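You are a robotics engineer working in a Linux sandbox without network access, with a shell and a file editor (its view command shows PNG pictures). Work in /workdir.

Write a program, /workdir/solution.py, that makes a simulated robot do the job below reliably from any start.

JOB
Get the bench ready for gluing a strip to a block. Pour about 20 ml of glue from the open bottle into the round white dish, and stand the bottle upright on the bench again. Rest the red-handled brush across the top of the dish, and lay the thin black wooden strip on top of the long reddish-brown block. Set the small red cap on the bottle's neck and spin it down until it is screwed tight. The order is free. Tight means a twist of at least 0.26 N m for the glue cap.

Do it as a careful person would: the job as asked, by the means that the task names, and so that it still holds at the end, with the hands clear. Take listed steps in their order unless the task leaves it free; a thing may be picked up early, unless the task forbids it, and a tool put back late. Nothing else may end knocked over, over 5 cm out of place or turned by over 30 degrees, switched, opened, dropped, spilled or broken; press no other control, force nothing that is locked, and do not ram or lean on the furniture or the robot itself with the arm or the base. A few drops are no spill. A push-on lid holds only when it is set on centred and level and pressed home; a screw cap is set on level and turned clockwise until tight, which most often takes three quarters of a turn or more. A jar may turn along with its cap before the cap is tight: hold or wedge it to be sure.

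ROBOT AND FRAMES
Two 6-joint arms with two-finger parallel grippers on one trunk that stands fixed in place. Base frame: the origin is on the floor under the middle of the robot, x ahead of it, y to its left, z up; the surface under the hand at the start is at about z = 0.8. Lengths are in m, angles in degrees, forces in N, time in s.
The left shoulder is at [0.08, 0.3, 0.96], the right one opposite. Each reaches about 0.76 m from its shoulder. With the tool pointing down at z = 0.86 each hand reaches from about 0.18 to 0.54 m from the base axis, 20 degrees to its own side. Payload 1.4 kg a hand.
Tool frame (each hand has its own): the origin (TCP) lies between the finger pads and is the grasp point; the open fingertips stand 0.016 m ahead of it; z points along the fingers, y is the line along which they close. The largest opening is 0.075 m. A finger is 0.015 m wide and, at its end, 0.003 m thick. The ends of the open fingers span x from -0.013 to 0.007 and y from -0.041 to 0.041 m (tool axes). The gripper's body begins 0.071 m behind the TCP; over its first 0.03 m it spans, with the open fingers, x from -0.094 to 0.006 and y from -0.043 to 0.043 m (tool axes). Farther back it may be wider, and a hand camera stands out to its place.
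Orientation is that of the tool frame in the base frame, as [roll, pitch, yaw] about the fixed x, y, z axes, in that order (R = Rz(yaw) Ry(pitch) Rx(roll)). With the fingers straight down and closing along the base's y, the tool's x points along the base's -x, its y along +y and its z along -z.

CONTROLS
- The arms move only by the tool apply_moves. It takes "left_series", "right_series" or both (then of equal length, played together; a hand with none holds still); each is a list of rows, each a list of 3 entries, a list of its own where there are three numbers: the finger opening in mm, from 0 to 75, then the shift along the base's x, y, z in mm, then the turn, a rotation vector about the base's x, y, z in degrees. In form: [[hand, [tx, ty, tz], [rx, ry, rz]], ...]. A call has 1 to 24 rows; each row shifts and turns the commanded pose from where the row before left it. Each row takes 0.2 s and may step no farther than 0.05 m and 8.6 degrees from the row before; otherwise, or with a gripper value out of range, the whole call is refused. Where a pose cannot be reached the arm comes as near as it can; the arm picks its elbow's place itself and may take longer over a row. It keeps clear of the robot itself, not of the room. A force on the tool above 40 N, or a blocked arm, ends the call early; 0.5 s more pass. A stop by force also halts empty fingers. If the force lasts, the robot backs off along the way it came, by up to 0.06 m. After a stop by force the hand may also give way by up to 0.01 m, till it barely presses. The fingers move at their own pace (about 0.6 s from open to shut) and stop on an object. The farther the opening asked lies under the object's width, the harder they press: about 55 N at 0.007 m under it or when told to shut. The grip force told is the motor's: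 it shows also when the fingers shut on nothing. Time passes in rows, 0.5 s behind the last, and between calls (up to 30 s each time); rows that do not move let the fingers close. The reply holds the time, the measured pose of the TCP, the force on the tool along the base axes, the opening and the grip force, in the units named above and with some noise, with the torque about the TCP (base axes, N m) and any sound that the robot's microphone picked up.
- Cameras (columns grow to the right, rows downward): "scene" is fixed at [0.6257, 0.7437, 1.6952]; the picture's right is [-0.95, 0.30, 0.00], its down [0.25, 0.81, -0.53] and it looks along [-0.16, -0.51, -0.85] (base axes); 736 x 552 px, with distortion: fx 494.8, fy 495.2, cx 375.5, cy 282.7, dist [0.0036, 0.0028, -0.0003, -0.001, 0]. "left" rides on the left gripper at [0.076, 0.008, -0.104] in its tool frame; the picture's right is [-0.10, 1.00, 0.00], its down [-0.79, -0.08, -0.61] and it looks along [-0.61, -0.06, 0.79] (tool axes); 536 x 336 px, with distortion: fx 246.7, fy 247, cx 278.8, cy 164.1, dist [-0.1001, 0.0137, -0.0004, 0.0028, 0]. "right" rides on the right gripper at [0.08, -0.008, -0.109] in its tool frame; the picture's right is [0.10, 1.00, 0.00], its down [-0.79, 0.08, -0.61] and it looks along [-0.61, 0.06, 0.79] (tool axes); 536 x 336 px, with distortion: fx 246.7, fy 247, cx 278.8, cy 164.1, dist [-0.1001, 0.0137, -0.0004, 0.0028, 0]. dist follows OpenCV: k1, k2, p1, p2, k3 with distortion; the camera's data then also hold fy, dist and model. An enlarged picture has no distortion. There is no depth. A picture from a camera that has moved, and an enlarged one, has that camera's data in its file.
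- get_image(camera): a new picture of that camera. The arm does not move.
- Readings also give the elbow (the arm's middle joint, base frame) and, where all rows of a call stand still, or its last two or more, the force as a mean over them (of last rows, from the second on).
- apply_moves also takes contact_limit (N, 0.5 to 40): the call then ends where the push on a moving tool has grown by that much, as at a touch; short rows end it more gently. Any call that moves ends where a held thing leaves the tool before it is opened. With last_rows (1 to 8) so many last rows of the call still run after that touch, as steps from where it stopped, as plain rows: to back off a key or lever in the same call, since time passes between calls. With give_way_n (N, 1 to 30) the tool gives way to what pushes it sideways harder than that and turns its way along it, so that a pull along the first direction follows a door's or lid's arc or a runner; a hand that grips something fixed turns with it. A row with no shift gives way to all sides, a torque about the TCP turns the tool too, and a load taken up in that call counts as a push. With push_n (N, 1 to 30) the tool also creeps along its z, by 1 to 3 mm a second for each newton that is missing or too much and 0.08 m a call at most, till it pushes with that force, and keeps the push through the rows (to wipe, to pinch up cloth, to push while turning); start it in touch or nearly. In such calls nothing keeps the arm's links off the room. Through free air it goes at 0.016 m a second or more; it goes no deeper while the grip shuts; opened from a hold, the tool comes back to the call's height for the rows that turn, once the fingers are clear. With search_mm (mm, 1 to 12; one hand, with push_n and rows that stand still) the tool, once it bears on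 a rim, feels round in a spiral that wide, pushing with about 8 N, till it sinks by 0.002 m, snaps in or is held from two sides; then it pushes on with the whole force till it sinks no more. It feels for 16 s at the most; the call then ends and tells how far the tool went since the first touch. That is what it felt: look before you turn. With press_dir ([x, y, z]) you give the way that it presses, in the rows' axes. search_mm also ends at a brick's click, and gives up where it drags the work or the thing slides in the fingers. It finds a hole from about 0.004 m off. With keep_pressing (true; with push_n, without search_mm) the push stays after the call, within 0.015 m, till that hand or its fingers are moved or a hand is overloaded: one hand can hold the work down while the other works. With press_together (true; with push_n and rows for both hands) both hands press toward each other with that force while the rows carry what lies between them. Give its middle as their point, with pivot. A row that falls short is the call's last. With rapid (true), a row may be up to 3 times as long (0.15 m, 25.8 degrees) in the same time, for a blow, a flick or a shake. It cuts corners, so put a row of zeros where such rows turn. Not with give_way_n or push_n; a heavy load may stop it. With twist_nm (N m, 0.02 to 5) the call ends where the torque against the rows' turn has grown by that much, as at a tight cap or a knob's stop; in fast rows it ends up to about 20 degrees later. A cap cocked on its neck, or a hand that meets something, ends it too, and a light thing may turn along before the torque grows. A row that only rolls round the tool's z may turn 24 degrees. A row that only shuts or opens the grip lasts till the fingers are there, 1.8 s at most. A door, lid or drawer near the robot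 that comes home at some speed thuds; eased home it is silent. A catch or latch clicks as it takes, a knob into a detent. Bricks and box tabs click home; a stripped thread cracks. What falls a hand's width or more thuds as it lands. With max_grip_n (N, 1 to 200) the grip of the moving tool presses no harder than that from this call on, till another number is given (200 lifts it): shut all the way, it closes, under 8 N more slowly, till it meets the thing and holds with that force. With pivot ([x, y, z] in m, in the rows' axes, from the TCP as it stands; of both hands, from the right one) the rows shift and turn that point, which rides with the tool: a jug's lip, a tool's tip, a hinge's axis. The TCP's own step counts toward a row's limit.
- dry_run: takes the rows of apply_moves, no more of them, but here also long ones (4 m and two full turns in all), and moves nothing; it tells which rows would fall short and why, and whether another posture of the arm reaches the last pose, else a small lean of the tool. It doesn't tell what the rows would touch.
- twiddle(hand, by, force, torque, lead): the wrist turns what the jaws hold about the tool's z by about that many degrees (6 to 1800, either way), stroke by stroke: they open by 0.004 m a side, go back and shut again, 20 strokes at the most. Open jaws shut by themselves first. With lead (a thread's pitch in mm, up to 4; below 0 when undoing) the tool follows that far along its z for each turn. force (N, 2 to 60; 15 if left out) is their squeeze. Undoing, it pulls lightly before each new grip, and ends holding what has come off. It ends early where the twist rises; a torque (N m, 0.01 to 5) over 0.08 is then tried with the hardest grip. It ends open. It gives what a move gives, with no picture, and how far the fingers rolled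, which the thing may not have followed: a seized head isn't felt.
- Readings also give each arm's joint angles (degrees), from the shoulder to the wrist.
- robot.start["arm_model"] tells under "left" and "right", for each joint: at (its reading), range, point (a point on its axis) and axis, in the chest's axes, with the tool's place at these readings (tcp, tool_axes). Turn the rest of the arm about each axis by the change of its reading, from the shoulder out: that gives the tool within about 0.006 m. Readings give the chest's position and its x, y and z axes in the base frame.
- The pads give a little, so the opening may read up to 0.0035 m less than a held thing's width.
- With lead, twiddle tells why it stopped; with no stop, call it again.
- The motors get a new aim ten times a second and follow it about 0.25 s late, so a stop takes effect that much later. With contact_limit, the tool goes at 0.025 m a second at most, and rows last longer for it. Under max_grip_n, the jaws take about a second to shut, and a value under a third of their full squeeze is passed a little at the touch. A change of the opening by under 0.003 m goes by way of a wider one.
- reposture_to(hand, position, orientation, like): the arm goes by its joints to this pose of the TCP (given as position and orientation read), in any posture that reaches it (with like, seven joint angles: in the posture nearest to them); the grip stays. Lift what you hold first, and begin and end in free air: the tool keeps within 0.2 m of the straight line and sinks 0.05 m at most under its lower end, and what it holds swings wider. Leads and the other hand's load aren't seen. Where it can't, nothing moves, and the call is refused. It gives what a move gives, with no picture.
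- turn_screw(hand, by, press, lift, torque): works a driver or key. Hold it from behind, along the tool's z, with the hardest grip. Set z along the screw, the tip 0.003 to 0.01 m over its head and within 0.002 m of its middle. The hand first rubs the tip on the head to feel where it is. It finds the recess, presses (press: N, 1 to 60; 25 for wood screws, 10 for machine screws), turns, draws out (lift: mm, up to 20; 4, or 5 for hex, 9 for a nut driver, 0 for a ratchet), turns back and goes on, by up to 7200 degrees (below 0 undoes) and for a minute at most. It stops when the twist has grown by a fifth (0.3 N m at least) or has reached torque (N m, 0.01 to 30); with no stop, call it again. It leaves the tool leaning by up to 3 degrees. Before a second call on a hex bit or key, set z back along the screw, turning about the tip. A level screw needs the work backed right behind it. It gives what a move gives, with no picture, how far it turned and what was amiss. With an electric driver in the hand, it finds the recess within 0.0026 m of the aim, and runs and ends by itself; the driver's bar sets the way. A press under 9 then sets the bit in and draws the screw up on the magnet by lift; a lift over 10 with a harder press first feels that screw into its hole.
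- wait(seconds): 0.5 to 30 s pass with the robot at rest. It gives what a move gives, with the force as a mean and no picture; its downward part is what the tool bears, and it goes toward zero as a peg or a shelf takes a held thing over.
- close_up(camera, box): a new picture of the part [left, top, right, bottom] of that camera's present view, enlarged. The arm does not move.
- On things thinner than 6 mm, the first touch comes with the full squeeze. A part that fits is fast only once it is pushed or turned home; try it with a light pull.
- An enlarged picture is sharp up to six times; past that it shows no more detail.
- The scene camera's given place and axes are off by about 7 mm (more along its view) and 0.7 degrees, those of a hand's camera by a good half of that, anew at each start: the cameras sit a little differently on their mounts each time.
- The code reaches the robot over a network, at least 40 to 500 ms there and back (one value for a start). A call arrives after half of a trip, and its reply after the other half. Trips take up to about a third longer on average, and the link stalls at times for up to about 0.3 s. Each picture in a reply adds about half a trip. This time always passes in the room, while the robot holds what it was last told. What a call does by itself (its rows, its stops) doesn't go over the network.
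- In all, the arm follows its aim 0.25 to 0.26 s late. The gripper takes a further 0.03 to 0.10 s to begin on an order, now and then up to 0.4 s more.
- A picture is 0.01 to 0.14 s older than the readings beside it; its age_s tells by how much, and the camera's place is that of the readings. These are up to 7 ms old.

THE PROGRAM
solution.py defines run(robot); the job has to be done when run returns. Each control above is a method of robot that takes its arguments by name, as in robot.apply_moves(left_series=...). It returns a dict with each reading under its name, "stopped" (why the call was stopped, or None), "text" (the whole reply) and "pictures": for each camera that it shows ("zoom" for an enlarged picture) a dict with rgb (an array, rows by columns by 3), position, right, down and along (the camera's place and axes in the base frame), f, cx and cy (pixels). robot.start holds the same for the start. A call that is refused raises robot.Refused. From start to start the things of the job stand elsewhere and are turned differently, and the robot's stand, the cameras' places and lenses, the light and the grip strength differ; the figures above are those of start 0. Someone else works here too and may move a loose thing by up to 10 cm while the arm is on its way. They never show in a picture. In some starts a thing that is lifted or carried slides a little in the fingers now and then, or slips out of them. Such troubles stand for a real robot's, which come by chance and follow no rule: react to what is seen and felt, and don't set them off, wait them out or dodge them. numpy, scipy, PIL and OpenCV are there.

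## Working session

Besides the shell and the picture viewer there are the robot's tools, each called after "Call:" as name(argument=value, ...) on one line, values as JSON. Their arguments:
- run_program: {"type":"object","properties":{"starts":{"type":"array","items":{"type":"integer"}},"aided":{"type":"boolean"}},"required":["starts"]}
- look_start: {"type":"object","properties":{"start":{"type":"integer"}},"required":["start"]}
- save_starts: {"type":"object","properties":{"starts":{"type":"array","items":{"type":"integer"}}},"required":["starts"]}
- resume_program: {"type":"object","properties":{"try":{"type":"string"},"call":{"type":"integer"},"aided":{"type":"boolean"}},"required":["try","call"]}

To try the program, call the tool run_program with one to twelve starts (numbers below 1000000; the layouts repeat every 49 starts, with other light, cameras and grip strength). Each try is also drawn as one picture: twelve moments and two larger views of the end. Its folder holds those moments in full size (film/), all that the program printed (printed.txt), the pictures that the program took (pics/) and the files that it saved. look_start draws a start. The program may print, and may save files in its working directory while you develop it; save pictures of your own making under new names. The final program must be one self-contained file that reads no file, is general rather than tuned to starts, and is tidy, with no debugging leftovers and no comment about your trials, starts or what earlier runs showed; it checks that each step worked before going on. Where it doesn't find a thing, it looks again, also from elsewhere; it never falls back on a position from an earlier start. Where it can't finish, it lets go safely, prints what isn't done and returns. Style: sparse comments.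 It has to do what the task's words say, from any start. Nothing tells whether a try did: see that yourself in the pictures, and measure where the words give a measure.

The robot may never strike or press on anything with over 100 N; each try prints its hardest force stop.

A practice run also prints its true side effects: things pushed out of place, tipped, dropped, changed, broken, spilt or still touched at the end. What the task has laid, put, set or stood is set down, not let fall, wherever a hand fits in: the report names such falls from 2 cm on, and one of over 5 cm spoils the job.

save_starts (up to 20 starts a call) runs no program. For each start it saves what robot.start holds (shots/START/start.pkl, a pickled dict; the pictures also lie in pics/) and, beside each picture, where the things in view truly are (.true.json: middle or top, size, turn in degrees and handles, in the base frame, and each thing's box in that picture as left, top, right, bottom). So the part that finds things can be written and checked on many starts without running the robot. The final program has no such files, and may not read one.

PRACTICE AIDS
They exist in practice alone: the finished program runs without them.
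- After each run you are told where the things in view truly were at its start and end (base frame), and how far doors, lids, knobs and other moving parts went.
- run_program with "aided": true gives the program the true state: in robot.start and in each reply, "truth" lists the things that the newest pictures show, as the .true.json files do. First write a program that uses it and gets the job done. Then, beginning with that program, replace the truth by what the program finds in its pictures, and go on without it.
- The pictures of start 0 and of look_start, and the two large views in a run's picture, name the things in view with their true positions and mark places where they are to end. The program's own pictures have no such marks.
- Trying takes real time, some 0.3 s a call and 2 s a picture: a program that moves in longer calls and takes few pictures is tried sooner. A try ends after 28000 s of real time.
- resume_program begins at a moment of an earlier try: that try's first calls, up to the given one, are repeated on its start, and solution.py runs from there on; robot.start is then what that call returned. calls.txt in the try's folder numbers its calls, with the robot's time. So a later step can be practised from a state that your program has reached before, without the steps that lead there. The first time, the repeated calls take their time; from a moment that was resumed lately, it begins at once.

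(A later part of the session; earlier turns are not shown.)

View /workdir/dev/m0.png

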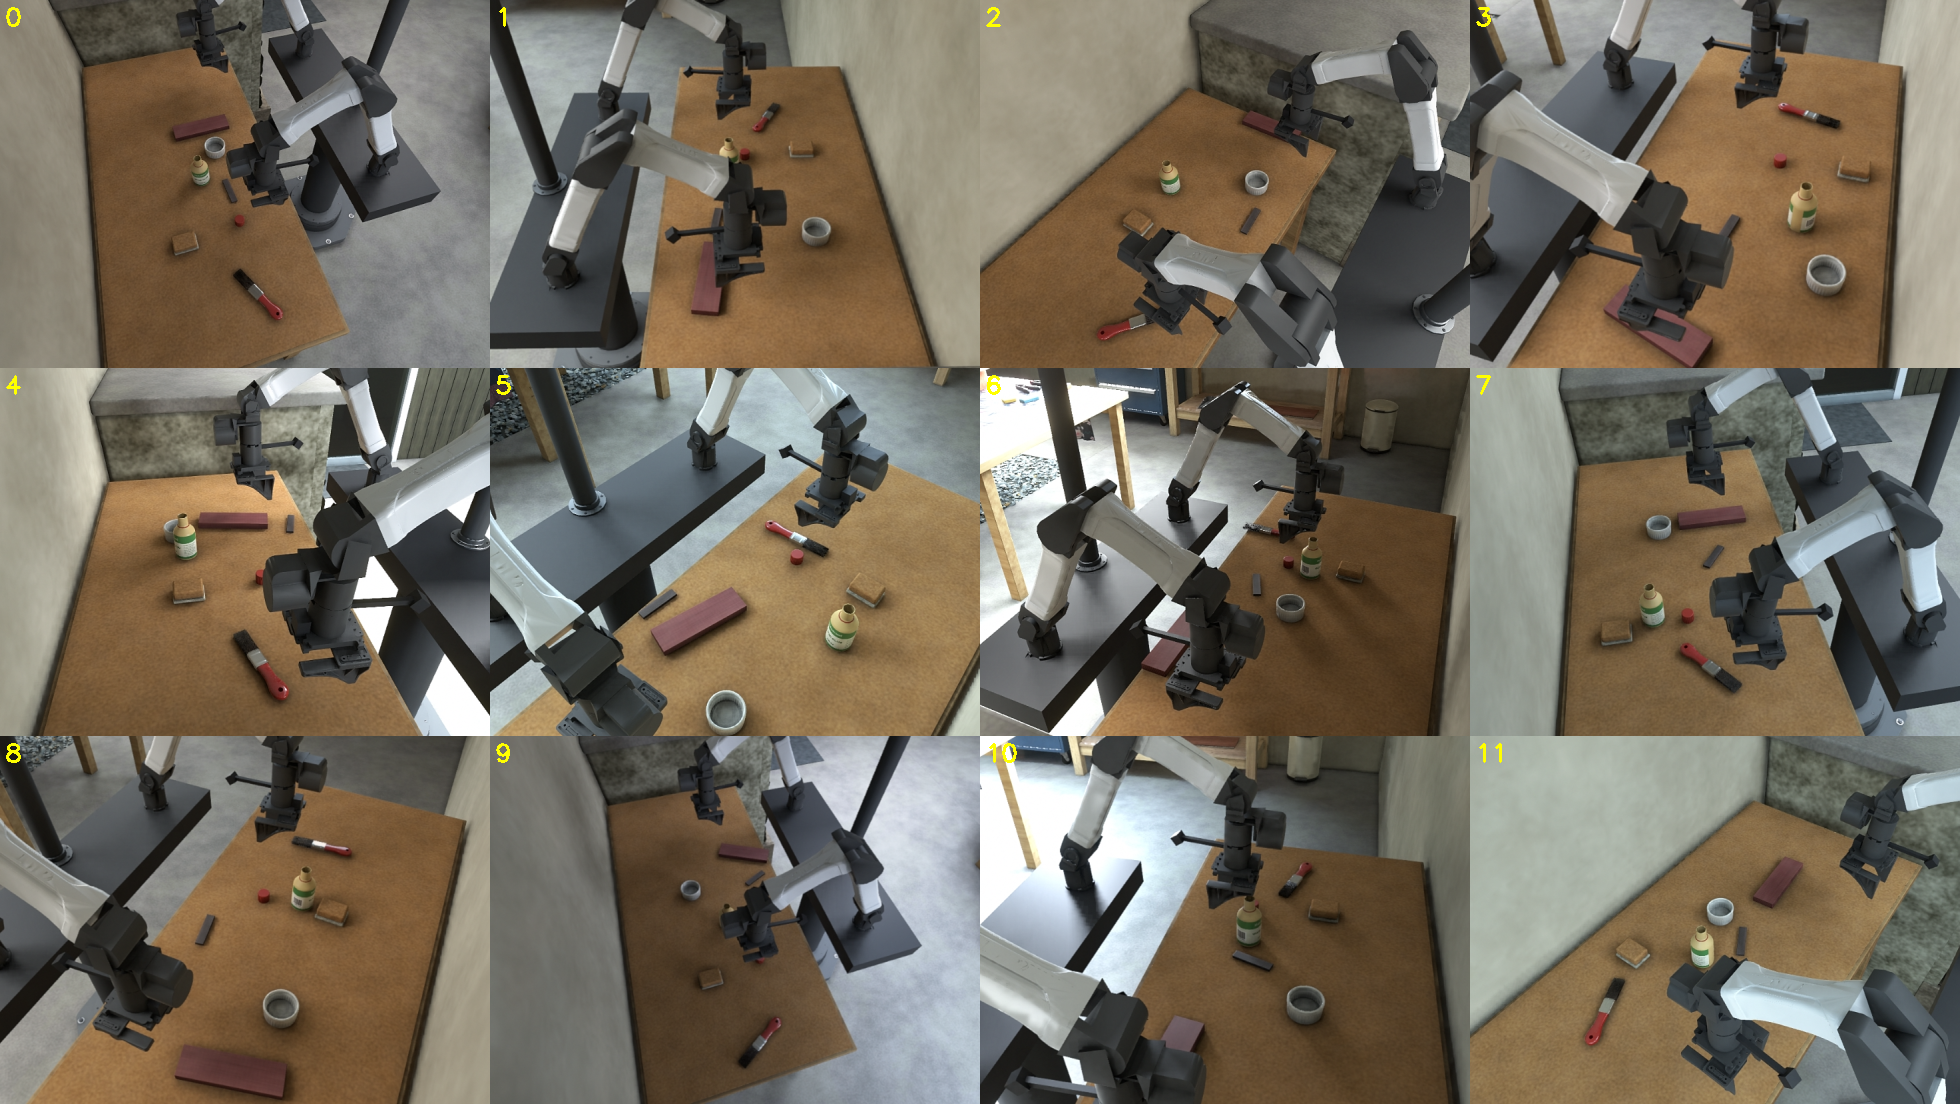

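View /workdir/dev/m12.png

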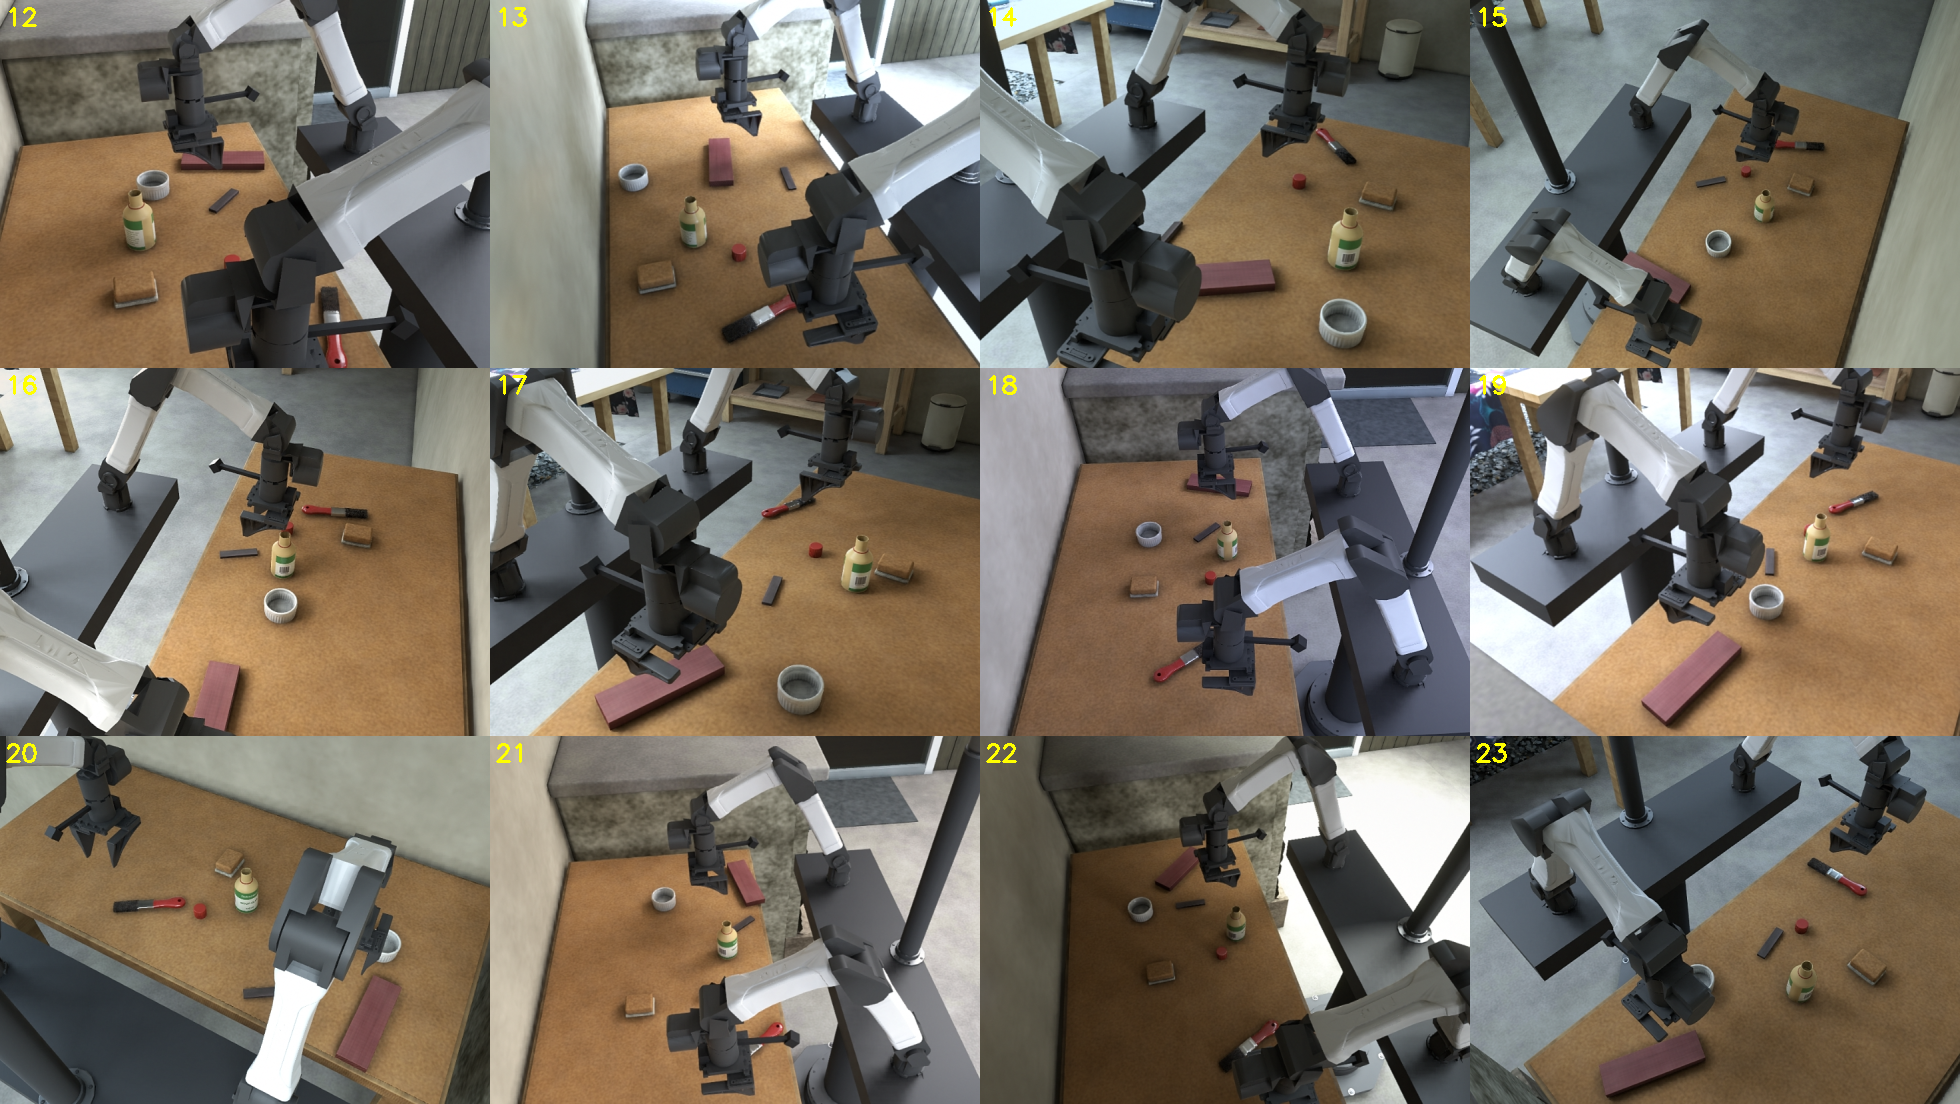

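View /workdir/dev/m24.png

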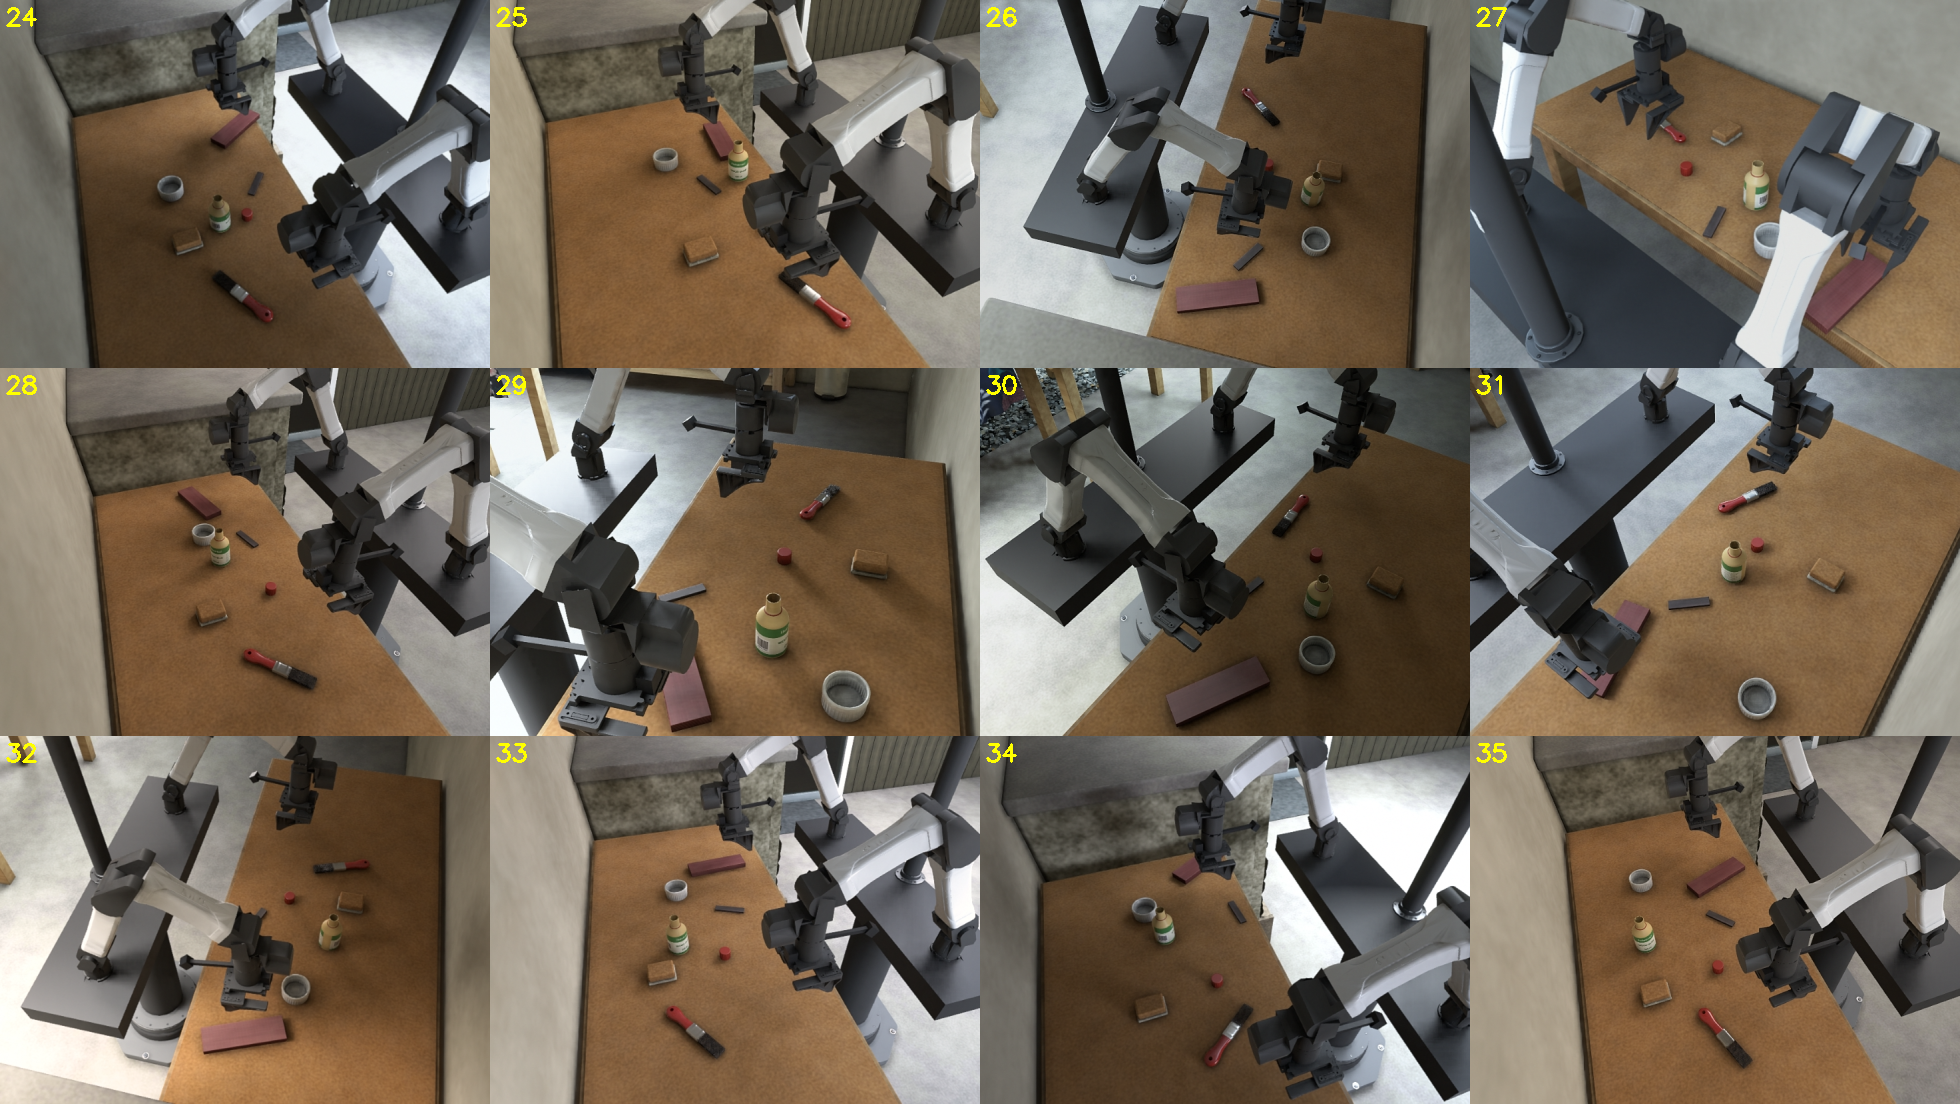

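```bash
cd /workdir; cat > solution.py <<'E'
import numpy as np, pickle, time, os
from scipy.spatial.transform import Rotation as Rot
def run(robot):
    print(os.getcwd(), os.listdir('.'), [a for a in dir(robot) if not a.startswith('_')])
    log=[]
    def call(name,**k):
        t=time.time()
        r=getattr(robot,name)(**k)
        log.append((name,k,r))
        print(name, 'real',round(time.time()-t,2), 't',r.get('time_s'), list(r.get('pictures',{})), r.get('stopped'))
        for h in('left','right'):
            if h+'_position' in r: print('  ',h,r[h+'_position'],r[h+'_orientation'],r[h+'_ft_force'],r[h+'_joint angles'])
        return r
    print(robot.start.get('truth'))
    def mv(h,d,rv=(0,0,0),g=75):
        d=np.array(d,float);rv=np.array(rv,float)
        n=int(max(1,np.ceil(np.linalg.norm(d)/30),np.ceil(np.linalg.norm(rv)/7)))
        rows=[[g,list(d/n),list(rv/n)]]*n
        if h=='both': return call('apply_moves',left_series=rows,right_series=rows)
        return call('apply_moves',**{h+'_series':rows})
    r=mv('both',(0,0,120)); print(r['text']); print(r.keys())
    r=call('wait',seconds=1); print(r['text'])
    r=mv('both',(0,0,0))
    r=mv('both',(0,0,0))
    r=call('dry_run',left_series=[[75,[300,0,0],[0,0,0]]]); print(r)
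    r=mv('both',(-100,0,0))
    for b in ([270,225,334,289],[295,195,351,251],[340,395,436,491],[340,312,380,352],[320,262,370,312]):
        r=call('close_up',camera='scene',box=b)
    print(r['text']); print({k:v for k,v in r['pictures']['zoom'].items() if k!='rgb'})
    r=mv('left',(100,-100,-50))
    r=call('get_image',camera='left'); print(r['text'])
    r=call('close_up',camera='left',box=[180,100,380,260])
    pickle.dump(log,open('log.pkl','wb'))
E
```

```text
(no output)
```

Call:
run_program(starts=[0], aided=true)

```text
start 0: the program ran to its end; ended at 10 s after 14 calls; force stops 0; side effects: none; picture: runs/004_start0/film.png
truly, at the start (base frame, m): glue bottle middle [0.593, 0.138, 0.857], turned 177.0 degrees; glue dish middle [0.521, 0.037, 0.817], turned 127.0 degrees; cork-faced assembly bench top [0.64, 0.07, 0.8], turned -180.0 degrees; glue brush middle [0.536, 0.54, 0.808], turned -64.0 degrees; ebony strip middle [0.518, 0.207, 0.803], turned -85.0 degrees; mahogany block middle [0.544, -0.076, 0.809], turned 1.0 degrees; glue cap middle [0.52, 0.323, 0.812], turned -180.0 degrees; felt buffing block middle [0.69, 0.343, 0.815], turned -180.0 degrees
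truly, at the end (base frame, m): glue bottle middle [0.593, 0.138, 0.857], turned 177.0 degrees; glue dish middle [0.521, 0.037, 0.817], turned 127.0 degrees; cork-faced assembly bench top [0.64, 0.07, 0.8], turned -180.0 degrees; glue brush middle [0.536, 0.54, 0.808], turned -64.0 degrees; ebony strip middle [0.518, 0.207, 0.803], turned -85.0 degrees; mahogany block middle [0.544, -0.076, 0.809], turned 1.0 degrees; glue cap middle [0.52, 0.323, 0.812], turned -180.0 degrees; felt buffing block middle [0.69, 0.343, 0.815], turned -180.0 degrees
rt by 0.288 m and 0.0 degrees; no clear posture reaches the last pose from here)', 'left hand would fall short': 'row 1 (row 1: joint 4 at its end (1 is at the shoulder); short by 0.288 m and 0.0 degrees; no clear posture reaches the last pose from here)', 'truth': [{'name': 'glue bottle', 'centre': [0.593, 0.138, 0.857], 'size': [0.053, 0.053, 0.114], 'yaw': 177.0, 'tilt': 0, 'foot_top_z': [0.8, 0.914]}, {'name': 'glue dish', 'centre': [0.521, 0.037, 0.817], 'size': [0.07, 0.068, 0.035], 'yaw': 127.0, 'tilt': 0, 'foot_top_z': [0.8, 0.835]}, {'name': 'cork-faced assembly bench', 'top': [0.64, 0.07, 0.8], 'size': [0.58, 1.24], 'yaw': -180.0}, {'name': 'glue brush', 'centre': [0.536, 0.54, 0.808], 'size': [0.165, 0.03, 0.016], 'yaw': -64.0, 'tilt': 0, 'foot_top_z': [0.8, 0.816], 'handles': [[0.514, 0.584, 0.808]]}, {'name': 'ebony strip', 'centre': [0.518, 0.207, 0.803], 'size': [0.089, 0.02, 0.007], 'yaw': -85.0, 'tilt': 0, 'foot_top_z': [0.8, 0.807]}, {'name': 'mahogany block', 'centre': [0.544, -0.076, 0.809], 'size': [0.195, 0.06, 0.018], 'yaw': 1.0, 'tilt': 0, 'foot_top_z': [0.8, 0.818]}, {'name': 'glue cap', 'centre': [0.52, 0.323, 0.812], 'size': [0.029, 0.029, 0.024], 'yaw': -180.0, 'tilt': 0, 'foot_top_z': [0.8, 0.824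]}, {'name': 'felt buffing block', 'centre': [0.69, 0.343, 0.815], 'size': [0.07, 0.05, 0.03], 'yaw': -180.0, 'tilt': 0, 'foot_top_z': [0.8, 0.83]}], 'pictures': {}}
apply_moves real 1.46 t 6.4 [] None
   left [0.299, 0.2993, 1.0053] [179.6, -0.1, 179.3] [5.1, -0.3, 2.4] [0.4, 2.7, 0.0, 96.1, 81.3, 90.4, -0.2]
   right [0.2987, -0.2986, 1.0044] [-179.6, -0.2, -179.5] [4.1, -0.8, 3.6] [0.6, 2.6, 0.0, 96.4, 81.1, 90.4, 0.1]
close_up real 2.24 t None ['zoom'] None
close_up real 1.06 t None ['zoom'] None
close_up real 1.01 t None ['zoom'] None
close_up real 0.89 t None ['zoom'] None
close_up real 1.06 t None ['zoom'] None
11.00 times; it has an f, cx and cy of its own
{'position': array([0.6257, 0.7437, 1.6952]), 'right': array([-0.9543,  0.299 ,  0.    ]), 'down': array([ 0.2528,  0.8068, -0.534 ]), 'along': array([-0.1597, -0.5096, -0.8455]), 'f': 5444.2, 'cx': 703.5, 'cy': 227.9, 'age_s': 0.102}
apply_moves real 1.5 t 9.3 [] None
   left [0.395, 0.2003, 0.9582] [179.9, 0.4, 179.4] [-8.0, 2.8, -2.7] [14.8, 26.7, 0.0, 76.4, 76.6, 90.1, 14.2]
   right [0.2984, -0.2985, 1.0044] [-179.6, -0.2, -179.5] [3.9, -1.0, 1.6] [0.6, 2.6, 0.0, 96.5, 81.2, 90.4, 0.1]
get_image real 1.05 t None ['left'] None
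taken
close_up real 0.78 t None ['zoom'] None
```

```bash
cd /workdir/runs/004_start0; ls . pics film; cut -c1-260 printed.txt | head -70; cat calls.txt | cut -c1-200; python3 -c "
import cv2,glob,numpy as np
fs=sorted(glob.glob('pics/*zoom*.png'));print(fs)
ims=[cv2.imread(f) for f in fs]
print([i.shape for i in ims])
ims=[cv2.resize(i,(520,520*i.shape[0]//i.shape[1])) for i in ims]
ims=[cv2.copyMakeBorder(i,0,560-i.shape[0],0,0,0) if i.shape[0]<560 else i[:560] for i in ims]
cv2.imwrite('/workdir/dev/v.png',np.vstack([np.hstack(ims[:3]),np.hstack(ims[3:6])]))
"
```

```text
.:
calls.txt
film
film.png
log.pkl
pics
printed.txt
solution.py

film:
00_0s.png
01_0s.png
02_0s.png
03_6s.png
04_6s.png
05_6s.png
06_6s.png
07_6s.png
08_6s.png
09_10s.png
10_10s.png
11_10s.png

pics:
000_left.json
000_left.png
000_right.json
000_right.png
000_scene.json
000_scene.png
008_zoom.json
008_zoom.png
009_zoom.json
009_zoom.png
010_zoom.json
010_zoom.png
011_zoom.json
011_zoom.png
012_zoom.json
012_zoom.png
014_left.json
014_left.png
015_zoom.json
015_zoom.png
/workdir/runs/004_start0 ['.link', 'solution.py', 'printed.txt', 'pics'] ['Refused', 'start']
[{'name': 'glue bottle', 'centre': [0.593, 0.138, 0.857], 'size': [0.053, 0.053, 0.114], 'yaw': 177.0, 'tilt': 0, 'foot_top_z': [0.8, 0.914]}, {'name': 'glue dish', 'centre': [0.521, 0.037, 0.817], 'size': [0.07, 0.068, 0.035], 'yaw': 127.0, 'tilt': 0, 'foot_t
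apply_moves real 1.34 t 1.4 [] None
   left [0.3966, 0.2992, 1.0047] [179.6, 0.2, 179.4] [-4.5, 0.4, -2.7] [0.3, 25.0, 0.0, 68.3, 86.5, 90.4, -0.2]
   right [0.3974, -0.2997, 1.0056] [-179.6, 0.4, -179.5] [-4.5, 0.1, -3.1] [0.3, 25.1, 0.0, 67.9, 86.6, 90.4, -0.2]
time_s: 1.4
left_position: [0.3966, 0.2992, 1.0047]
left_orientation: [179.6, 0.2, 179.4]
left_ft_force: [-4.5, 0.4, -2.7]
left_moment: [0.01, -0.04, 0.01]
left_gripper_width: 0.0751
left_gripper_force: 0.0
left_joint angles: [0.3, 25.0, 0.0, 68.3, 86.5, 90.4, -0.2]
left_elbow: [0.1946, 0.2982, 1.1988]
right_position: [0.3974, -0.2997, 1.0056]
right_orientation: [-179.6, 0.4, -179.5]
right_ft_force: [-4.5, 0.1, -3.1]
right_moment: [-0.02, -0.07, -0.01]
right_gripper_width: 0.0749
right_gripper_force: 0.1
right_joint angles: [0.3, 25.1, 0.0, 67.9, 86.6, 90.4, -0.2]
right_elbow: [0.1927, -0.2982, 1.1999]
left joints allow a turn about the tool's z of: [120.0, -120.0]
right joints allow a turn about the tool's z of: [120.0, -120.0]
chest position: [-0.0001, -0.0002, 0.9599]
chest axes: [[1.0, 0.0, 0.0], [0.0, 1.0, 0.0], [0.0, 0.0, 1.0]]
dict_keys(['stopped', 'text', 'time_s', 'left_position', 'left_orientation', 'left_ft_force', 'left_moment', 'left_gripper_width', 'left_gripper_force', 'left_joint angles', 'left_elbow', 'right_position', 'right_orientation', 'right_ft_force', 'right_moment',
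wait real 1.15 t 3.1 [] None
   left [0.3967, 0.2989, 1.0049] [179.6, 0.2, 179.4] [-1.0, 0.1, -1.2] [0.4, 25.0, 0.0, 68.3, 86.5, 90.4, -0.2]
   right [0.3975, -0.2995, 1.0057] [-179.6, 0.5, -179.5] [-3.5, 0.1, -1.4] [0.3, 25.1, 0.0, 67.9, 86.5, 90.4, -0.2]
time_s: 3.1
left_position: [0.3967, 0.2989, 1.0049]
left_orientation: [179.6, 0.2, 179.4]
left_ft_force: [-1.0, 0.1, -1.2]
left_mean force: [-1.82, -0.09, -1.28]
left_moment: [0.0, -0.03, 0.0]
left_gripper_width: 0.0751
left_gripper_force: 0.0
left_joint angles: [0.4, 25.0, 0.0, 68.3, 86.5, 90.4, -0.2]
left_elbow: [0.1946, 0.2982, 1.1988]
right_position: [0.3975, -0.2995, 1.0057]
right_orientation: [-179.6, 0.5, -179.5]
right_ft_force: [-3.5, 0.1, -1.4]
right_mean force: [-4.07, 0.17, -1.92]
right_moment: [0.01, -0.05, 0.04]
right_gripper_width: 0.0749
right_gripper_force: 0.1
right_joint angles: [0.3, 25.1, 0.0, 67.9, 86.5, 90.4, -0.2]
right_elbow: [0.1927, -0.2982, 1.1999]
chest position: [-0.0001, -0.0002, 0.9599]
chest axes: [[1.0, 0.0, 0.0], [0.0, 1.0, 0.0], [0.0, 0.0, 1.0]]
apply_moves real 0.7 t 4.0 [] None
   left [0.3967, 0.2989, 1.0049] [179.6, 0.2, 179.4] [-3.0, -0.7, -1.1] [0.4, 25.0, 0.0, 68.2, 86.5, 90.4, -0.2]
   right [0.3975, -0.2995, 1.0057] [-179.6, 0.5, -179.5] [-3.4, -0.1, -2.1] [0.3, 25.1, 0.0, 67.9, 86.5, 90.4, -0.2]
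apply_moves real 0.82 t 4.8 [] None
   left [0.3967, 0.2989, 1.0049] [179.6, 0.2, 179.4] [-2.1, 0.1, -0.8] [0.4, 25.0, 0.0, 68.2, 86.5, 90.4, -0.2]
   right [0.3976, -0.2995, 1.0057] [-179.6, 0.5, -179.5] [-4.0, 0.3, -2.1] [0.3, 25.1, 0.0, 67.9, 86.5, 90.4, -0.2]
dry_run real 0.32 t None [] None
{'stopped': None, 'text': 'left hand would fall short: row 1 (row 1: joint 4 at its end (1 is at the shoulder); short by 0.288 m and 0.0 degrees; no clear posture reaches the last pose from here)', 'left hand would fall short': 'row 1 (row 1: joint 4 at its en
apply_moves real 1.46 t 6.4 [] None
   left [0.299, 0.2993, 1.0053] [179.6, -0.1, 179.3] [5.1, -0.3, 2.4] [0.4, 2.7, 0.0, 96.1, 81.3, 90.4, -0.2]
   right [0.2987, -0.2986, 1.0044] [-179.6, -0.2, -179.5] [4.1, -0.8, 3.6] [0.6, 2.6, 0.0, 96.4, 81.1, 90.4, 0.1]
close_up real 2.24 t None ['zoom'] None
close_up real 1.06 t None ['zoom'] None
close_up real 1.01 t None ['zoom'] None
close_up real 0.89 t None ['zoom'] None
close_up real 1.06 t None ['zoom'] None
11.00 times; it has an f, cx and cy of its own
{'position': array([0.6257, 0.7437, 1.6952]), 'right': array([-0.9543,  0.299 ,  0.    ]), 'down': array([ 0.2528,  0.8068, -0.534 ]), 'along': array([-0.1597, -0.5096, -0.8455]), 'f': 5444.2, 'cx': 703.5, 'cy': 227.9, 'age_s': 0.102}
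apply_moves real 1.5 t 9.3 [] None
1 1.4 s apply_moves
2 3.1 s wait
3 4.0 s apply_moves
4 4.8 s apply_moves
5 5.0 s dry_run
6 6.4 s apply_moves
7 6.6 s close_up
8 6.8 s close_up
9 7.1 s close_up
10 7.3 s close_up
11 7.5 s close_up
12 9.3 s apply_moves
13 9.5 s get_image
14 9.7 s close_up
['pics/008_zoom.png', 'pics/009_zoom.png', 'pics/010_zoom.png', 'pics/011_zoom.png', 'pics/012_zoom.png', 'pics/015_zoom.png']
[(550, 736, 3), (550, 736, 3), (550, 736, 3), (550, 736, 3), (550, 736, 3), (332, 536, 3)]
```

View /workdir/dev/v.png

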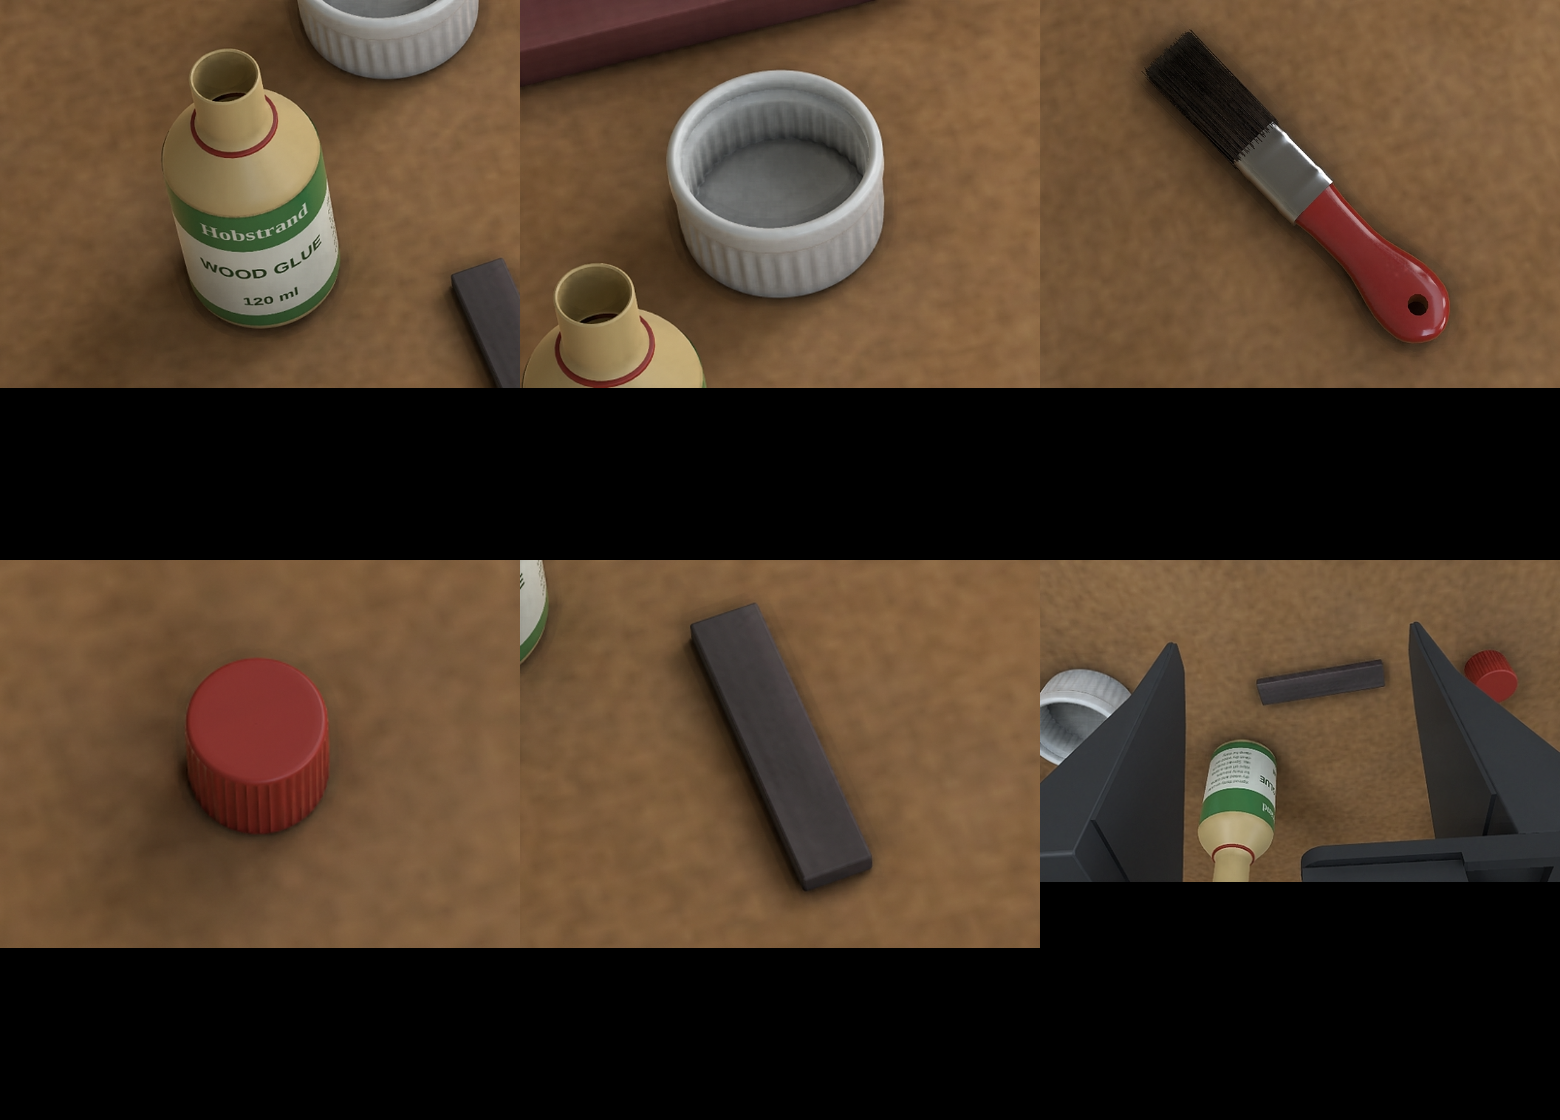

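```bash
cd /workdir; cat > dev/kin0.py <<'E'
import numpy as np, pickle, time
from scipy.spatial.transform import Rotation as Rot
D=np.pi/180
def rx(a): c,s=np.cos(a),np.sin(a); return np.array([[1,0,0],[0,c,-s],[0,s,c]])
def ry(a): c,s=np.cos(a),np.sin(a); return np.array([[c,0,s],[0,1,0],[-s,0,c]])
def rz(a): c,s=np.cos(a),np.sin(a); return np.array([[c,-s,0],[s,c,0],[0,0,1]])
def pose(R,p):
    T=np.eye(4);T[:3,:3]=R;T[:3,3]=p;return T
L1,L2,L3,BEND=0.264,0.2522,0.074,13.76*D
TOOL=np.array([0.044,0,0.1665])
SIDE={'left':1,'right':-1}
LO=np.array([-140,-88,2,-88,-88,-118])*D; HI=np.array([140,118,175,88,88,118])*D
def fk(h,q):
    R=rz(q[0]); p=np.array([0.06,0.3*SIDE[h],0.96])+R@[0.02,0,0]
    p=p+R@ry(q[1])@[0,0,L1]
    p=p+R@ry(q[1]+q[2]-BEND)@[0,0,L2]
    R=R@ry(q[1]+q[2]+q[3]); p=p+R@[0,0,L3]
    R=R@rx(q[4])@rz(q[5])
    return pose(R,p+R@TOOL)
def ik(h,T):
    w=T[:3,3]-T[:3,:3]@TOOL-[0.06,0.3*SIDE[h],0.96]
    q0=np.arctan2(w[1],w[0]); M=rz(-q0)@T[:3,:3]
    q4=-np.arcsin(np.clip(M[1,2],-1,1)); s=np.arctan2(M[0,2],M[2,2])
    if s<-np.pi/2: s+=2*np.pi
    q5=np.arctan2(M[1,0],M[1,1])
    r=np.hypot(w[0],w[1])-0.02-L3*np.sin(s); z=w[2]-L3*np.cos(s)
    c=(r*r+z*z-L1*L1-L2*L2)/(2*L1*L2)
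    if abs(c)>1: return None
    e=np.arccos(c); q1=np.arctan2(r,z)-np.arctan2(L2*np.sin(e),L1+L2*c); q2=e+BEND
    return np.array([q0,q1,q2,s-q1-q2,q4,q5])
def ok(q,m=3*D): return q is not None and (q>LO+m).all() and (q<HI-m).all() and q[2]>BEND+12*D
def reading(r,h): return pose(Rot.from_euler('xyz',r[h+'_orientation'],degrees=True).as_matrix(),r[h+'_position'])
def joints(r,h):
    a=np.array(r[h+'_joint angles'])[[0,1,3,4,5,6]]*D; s=SIDE[h]
    return np.array([-s*a[0],a[1],a[2],a[3],-s*(a[4]-np.pi/2),-s*a[5]])
def tool(az,tilt,roll): return rz(az)@ry(np.pi-tilt)@rz(roll)
class Bot:
    def __init__(s,robot):
        s.r=robot; s.last=robot.start; s.log=[]; s.cmd={h:reading(robot.start,h) for h in SIDE}; s.g={h:75 for h in SIDE}
    def call(s,name,**k):
        r=getattr(s.r,name)(**k)
        if 'left_position' in r: s.last=r
        s.log.append((name,k,r,s.last if 'left_position' not in r else r,{h:s.cmd[h].copy() for h in SIDE}) if name in('get_image','close_up') else (name,k,r,r,{h:s.cmd[h].copy() for h in SIDE}))
        if r.get('stopped'): print('STOP',name,r['stopped'])
        return r
    def rows(s,h,Ts):
        out=[]
        for T in Ts:
            c=s.cmd[h]
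            out.append([s.g[h],((T[:3,3]-c[:3,3])*1000).tolist(),(Rot.from_matrix(T[:3,:3]@c[:3,:3].T).as_rotvec()/D).tolist()]); s.cmd[h]=T
        return out
    def play(s,h,Ts,**k):
        for i in range(0,len(Ts),24): r=s.call('apply_moves',**{h+'_series':s.rows(h,Ts[i:i+24])},**k)
        return r
    def jmove(s,h,T,step=.04,ang=7*D,**k):
        a,b=ik(h,s.cmd[h]),ik(h,T)
        for n in range(1,200):
            Ts=[fk(h,a+(b-a)*(i/n)) for i in range(n+1)]
            if all(np.linalg.norm(A[:3,3]-B[:3,3])<step and Rot.from_matrix(A[:3,:3]@B[:3,:3].T).magnitude()<ang for A,B in zip(Ts,Ts[1:])): break
        return s.play(h,Ts[1:],**k)
    def lmove(s,h,T,step=.03,ang=6*D,**k):
        A=s.cmd[h]; rv=Rot.from_matrix(T[:3,:3]@A[:3,:3].T).as_rotvec(); d=T[:3,3]-A[:3,3]
        n=int(max(1,np.ceil(np.linalg.norm(d)/step),np.ceil(np.linalg.norm(rv)/ang)))
        return s.play(h,[pose(Rot.from_rotvec(rv*i/n).as_matrix()@A[:3,:3],A[:3,3]+d*i/n) for i in range(1,n+1)],**k)
    def save(s): pickle.dump((s.r.start,s.log),open('log.pkl','wb'))
E
python3 - <<'E'
import sys; sys.path.insert(0,'/workdir/dev')
from kin0 import *
log=pickle.load(open('/workdir/runs/004_start0/log.pkl','rb'))
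np.set_printoptions(precision=2,suppress=True)
for n,k,r in log:
    if n=='apply_moves':
        for h in SIDE:
            T=reading(r,h); q=joints(r,h); F=fk(h,q)
            print(h,(F[:3,3]-T[:3,3])*1000,Rot.from_matrix(F[:3,:3]@T[:3,:3].T).as_rotvec()/D,(ik(h,T)-q)/D)
E
cat dev/kin0.py > solution.py; cat >> solution.py <<'E'
def run(robot):
    b=Bot(robot)
    park={h:fk(h,np.array([SIDE[h]*25,-35,110,60,0,0])*D) for h in SIDE}
    for h in SIDE:
        print(park[h][:3,3])
        T=b.cmd[h].copy(); T[2,3]+=.1; b.lmove(h,T); b.jmove(h,park[h])
    b.call('get_image',camera='scene')
    for i in range(3):
        for j in range(3):
            b.call('close_up',camera='scene',box=[i*245,j*184,i*245+245,j*184+184])
    rng=np.random.default_rng(1)
    for h in SIDE:
        n=0
        while n<30:
            p=np.array([rng.uniform(.36,.66),SIDE[h]*rng.uniform(-.05,.42),rng.uniform(.99,1.06)])
            az=np.arctan2(p[1]-.3*SIDE[h],p[0]-.06)
            T=pose(rz(az)@ry(np.pi-rng.uniform(-15,40)*D)@rx(rng.uniform(-25,25)*D)@rz(rng.uniform(-100,100)*D),p)
            if not ok(ik(h,T),6*D): continue
            C=T@[.076,0,-.104,1]; d=T[:3,:3]@[-.61,0,.79]
            if d[2]>-.45: continue
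            g=C[:3]+d*(.8-C[2])/d[2]
            if not(.38<g[0]<.85 and -.45<g[1]<.55): continue
            b.jmove(h,T); b.call('wait',seconds=.5); b.call('get_image',camera=h); n+=1
        b.jmove(h,park[h])
    b.save()
E
```

```text
left [-0.18  0.35 -0.3 ] [0.  0.  0.1] [-0.06  0.06 -0.15  0.09  0.    0.04]
right [ 0.04  0.15 -0.24] [-0.  0. -0.] [-0.02  0.   -0.06  0.05 -0.   -0.02]
left [ 0.06  0.06 -0.14] [ 0.  -0.1  0. ] [-0.01  0.1  -0.15  0.16  0.   -0.01]
right [ 0.36 -0.05 -0.41] [-0.  0. -0.] [ 0.01 -0.07  0.01  0.06 -0.    0.01]
left [ 0.06  0.06 -0.14] [ 0.  -0.1  0. ] [-0.01  0.1  -0.15  0.16  0.   -0.01]
right [ 0.26 -0.05 -0.41] [-0.  0. -0.] [ 0.01 -0.05 -0.03  0.07 -0.    0.01]
left [ 0.28  0.35 -0.21] [-0.   0.   0.1] [-0.09 -0.06  0.01  0.04 -0.    0.01]
right [ 0.18  0.02 -0.16] [ 0.  -0.1  0. ] [-0.    0.05 -0.08  0.12 -0.   -0.  ]
left [ 0.13  0.29 -0.18] [-0.08  0.09 -0.  ] [-0.09 -0.08  0.06 -0.04 -0.1  -0.09]
right [-0.32 -0.09 -0.45] [-0.   0.1  0. ] [ 0.02 -0.01 -0.11  0.02 -0.    0.02]
```

```bash
cd /workdir; sed -i 's/SIDE\[h\]\*rng.uniform(-.05,.42)/SIDE[h]*rng.uniform(-.05,.34)/; s/SIDE\[h\]\*25,-35/SIDE[h]*10,-35/' solution.py
```

```text
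(no output)
```

Call:
run_program(starts=[0,1], aided=true)

```text
start 0: the program ran to its end; ended at 315 s after 202 calls; force stops 0; side effects: none; picture: runs/005_start0/film.png
truly, at the start (base frame, m): glue bottle middle [0.593, 0.138, 0.857], turned 177.0 degrees; glue dish middle [0.521, 0.037, 0.817], turned 127.0 degrees; cork-faced assembly bench top [0.64, 0.07, 0.8], turned -180.0 degrees; glue brush middle [0.536, 0.54, 0.808], turned -64.0 degrees; ebony strip middle [0.518, 0.207, 0.803], turned -85.0 degrees; mahogany block middle [0.544, -0.076, 0.809], turned 1.0 degrees; glue cap middle [0.52, 0.323, 0.812], turned -180.0 degrees; felt buffing block middle [0.69, 0.343, 0.815], turned -180.0 degrees
truly, at the end (base frame, m): glue bottle middle [0.593, 0.138, 0.857], turned 177.0 degrees; glue dish middle [0.521, 0.037, 0.817], turned 127.0 degrees; cork-faced assembly bench top [0.64, 0.07, 0.8], turned -180.0 degrees; glue brush middle [0.536, 0.54, 0.808], turned -64.0 degrees; ebony strip middle [0.518, 0.207, 0.803], turned -85.0 degrees; mahogany block middle [0.544, -0.076, 0.809], turned 1.0 degrees; glue cap middle [0.52, 0.323, 0.812], turned -180.0 degrees
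[0.28513849 0.33969799 1.09642822]
[ 0.28513849 -0.33969799  1.09642822]

start 1: the program ran to its end; ended at 322 s after 202 calls; force stops 0; side effects: none; picture: runs/005_start1/film.png
truly, at the start (base frame, m): glue bottle middle [0.423, 0.109, 0.857], turned 100.0 degrees; glue dish middle [0.639, -0.141, 0.817], turned -142.0 degrees; cork-faced assembly bench top [0.54, 0.07, 0.8], turned -180.0 degrees; glue brush middle [0.545, 0.365, 0.808], turned 62.0 degrees; ebony strip middle [0.388, -0.087, 0.803], turned 82.0 degrees; mahogany block middle [0.379, -0.267, 0.809], turned -96.0 degrees; glue cap middle [0.469, 0.17, 0.812], turned -180.0 degrees; felt buffing block middle [0.639, 0.19, 0.815], turned -180.0 degrees
truly, at the end (base frame, m): glue bottle middle [0.423, 0.109, 0.857], turned 100.0 degrees; glue dish middle [0.639, -0.141, 0.817], turned -142.0 degrees; cork-faced assembly bench top [0.54, 0.07, 0.8], turned -180.0 degrees; glue brush middle [0.545, 0.365, 0.808], turned 62.0 degrees; ebony strip middle [0.388, -0.087, 0.803], turned 82.0 degrees; mahogany block middle [0.379, -0.267, 0.809], turned -96.0 degrees; glue cap middle [0.469, 0.17, 0.812], turned -180.0 degrees
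[0.28513849 0.33969799 1.09642822]
[ 0.28513849 -0.33969799  1.09642822]
```

```bash
cd /workdir; cat > dev/vis0.py <<'E'
import sys; sys.path.insert(0,'/workdir/dev')
from kin0 import *
import cv2
np.set_printoptions(precision=2,suppress=True,linewidth=200)
def camT(p):
    R=np.array([p['right'],p['down'],p['along']],float).T; u,_,vt=np.linalg.svd(R)
    return pose(u@vt,p['position'])
def K(p): return np.array([[p['f'],0,p['cx']],[0,p.get('fy',p['f']),p['cy']],[0,0,1]])
def project(p,T,X):
    Y=(X-T[:3,3])@T[:3,:3]; z=np.maximum(Y[...,2],1e-3); x=Y[...,0]/z; y=Y[...,1]/z
    if 'dist' in p:
        k1,k2,p1,p2,k3=p['dist']; r2=np.minimum(x*x+y*y,3.0); f=1+r2*(k1+r2*(k2+r2*k3))
        x,y=x*f+2*p1*x*y+p2*(r2+2*x*x),y*f+p1*(r2+2*y*y)+2*p2*x*y
    return np.stack([p['f']*x+p['cx'],p.get('fy',p['f'])*y+p['cy']],-1)
X0,Y0,RES,NX,NY=0.15,-0.7,0.001,850,1560
def grid():
    y,x=np.meshgrid(np.arange(NY),np.arange(NX))
    return np.stack([X0+x*RES,Y0+y*RES,np.full(x.shape,.8)],-1)
def ortho(p,T,G):
    uv=project(p,T,G).astype(np.float32); h,w=p['rgb'].shape[:2]
    m=(uv[...,0]>0)&(uv[...,0]<w-1)&(uv[...,1]>0)&(uv[...,1]<h-1)
    return cv2.remap(p['rgb'],uv[...,0],uv[...,1],cv2.INTER_CUBIC),m
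E
python3 - <<'E'
import sys; sys.path.insert(0,'/workdir/dev')
from vis0 import *
st,log=pickle.load(open('/workdir/runs/005_start0/log.pkl','rb'))
G=grid(); M=np.zeros((NX,NY,3),np.uint8)
for n,k,r,l,c in log:
    if n=='close_up':
        p=r['pictures']['zoom']; o,m=ortho(p,camT(p),G); M[m]=o[m]
hp=[r['pictures']['left'] for n,k,r,l,c in log if n=='get_image' and k['camera']=='left']
def hpf(M):
    g=np.log(M.astype(np.float32).sum(-1)+10); return np.clip(128+(cv2.GaussianBlur(g,(0,0),1)-cv2.GaussianBlur(g,(0,0),6))*1500,0,255).astype(np.uint8)
o,m=ortho(hp[2],camT(hp[2]),G)
a=hpf(M); b=hpf(o)*m
ys,xs=np.nonzero(m); 
cv2.imwrite('/workdir/dev/v.png',np.vstack([np.hstack([M[150:800,450:1250,::-1],o[150:800,450:1250,::-1]]),cv2.cvtColor(np.hstack([a[150:800,450:1250],b[150:800,450:1250]]),cv2.COLOR_GRAY2BGR)]))
E
```

```text
(no output)
```

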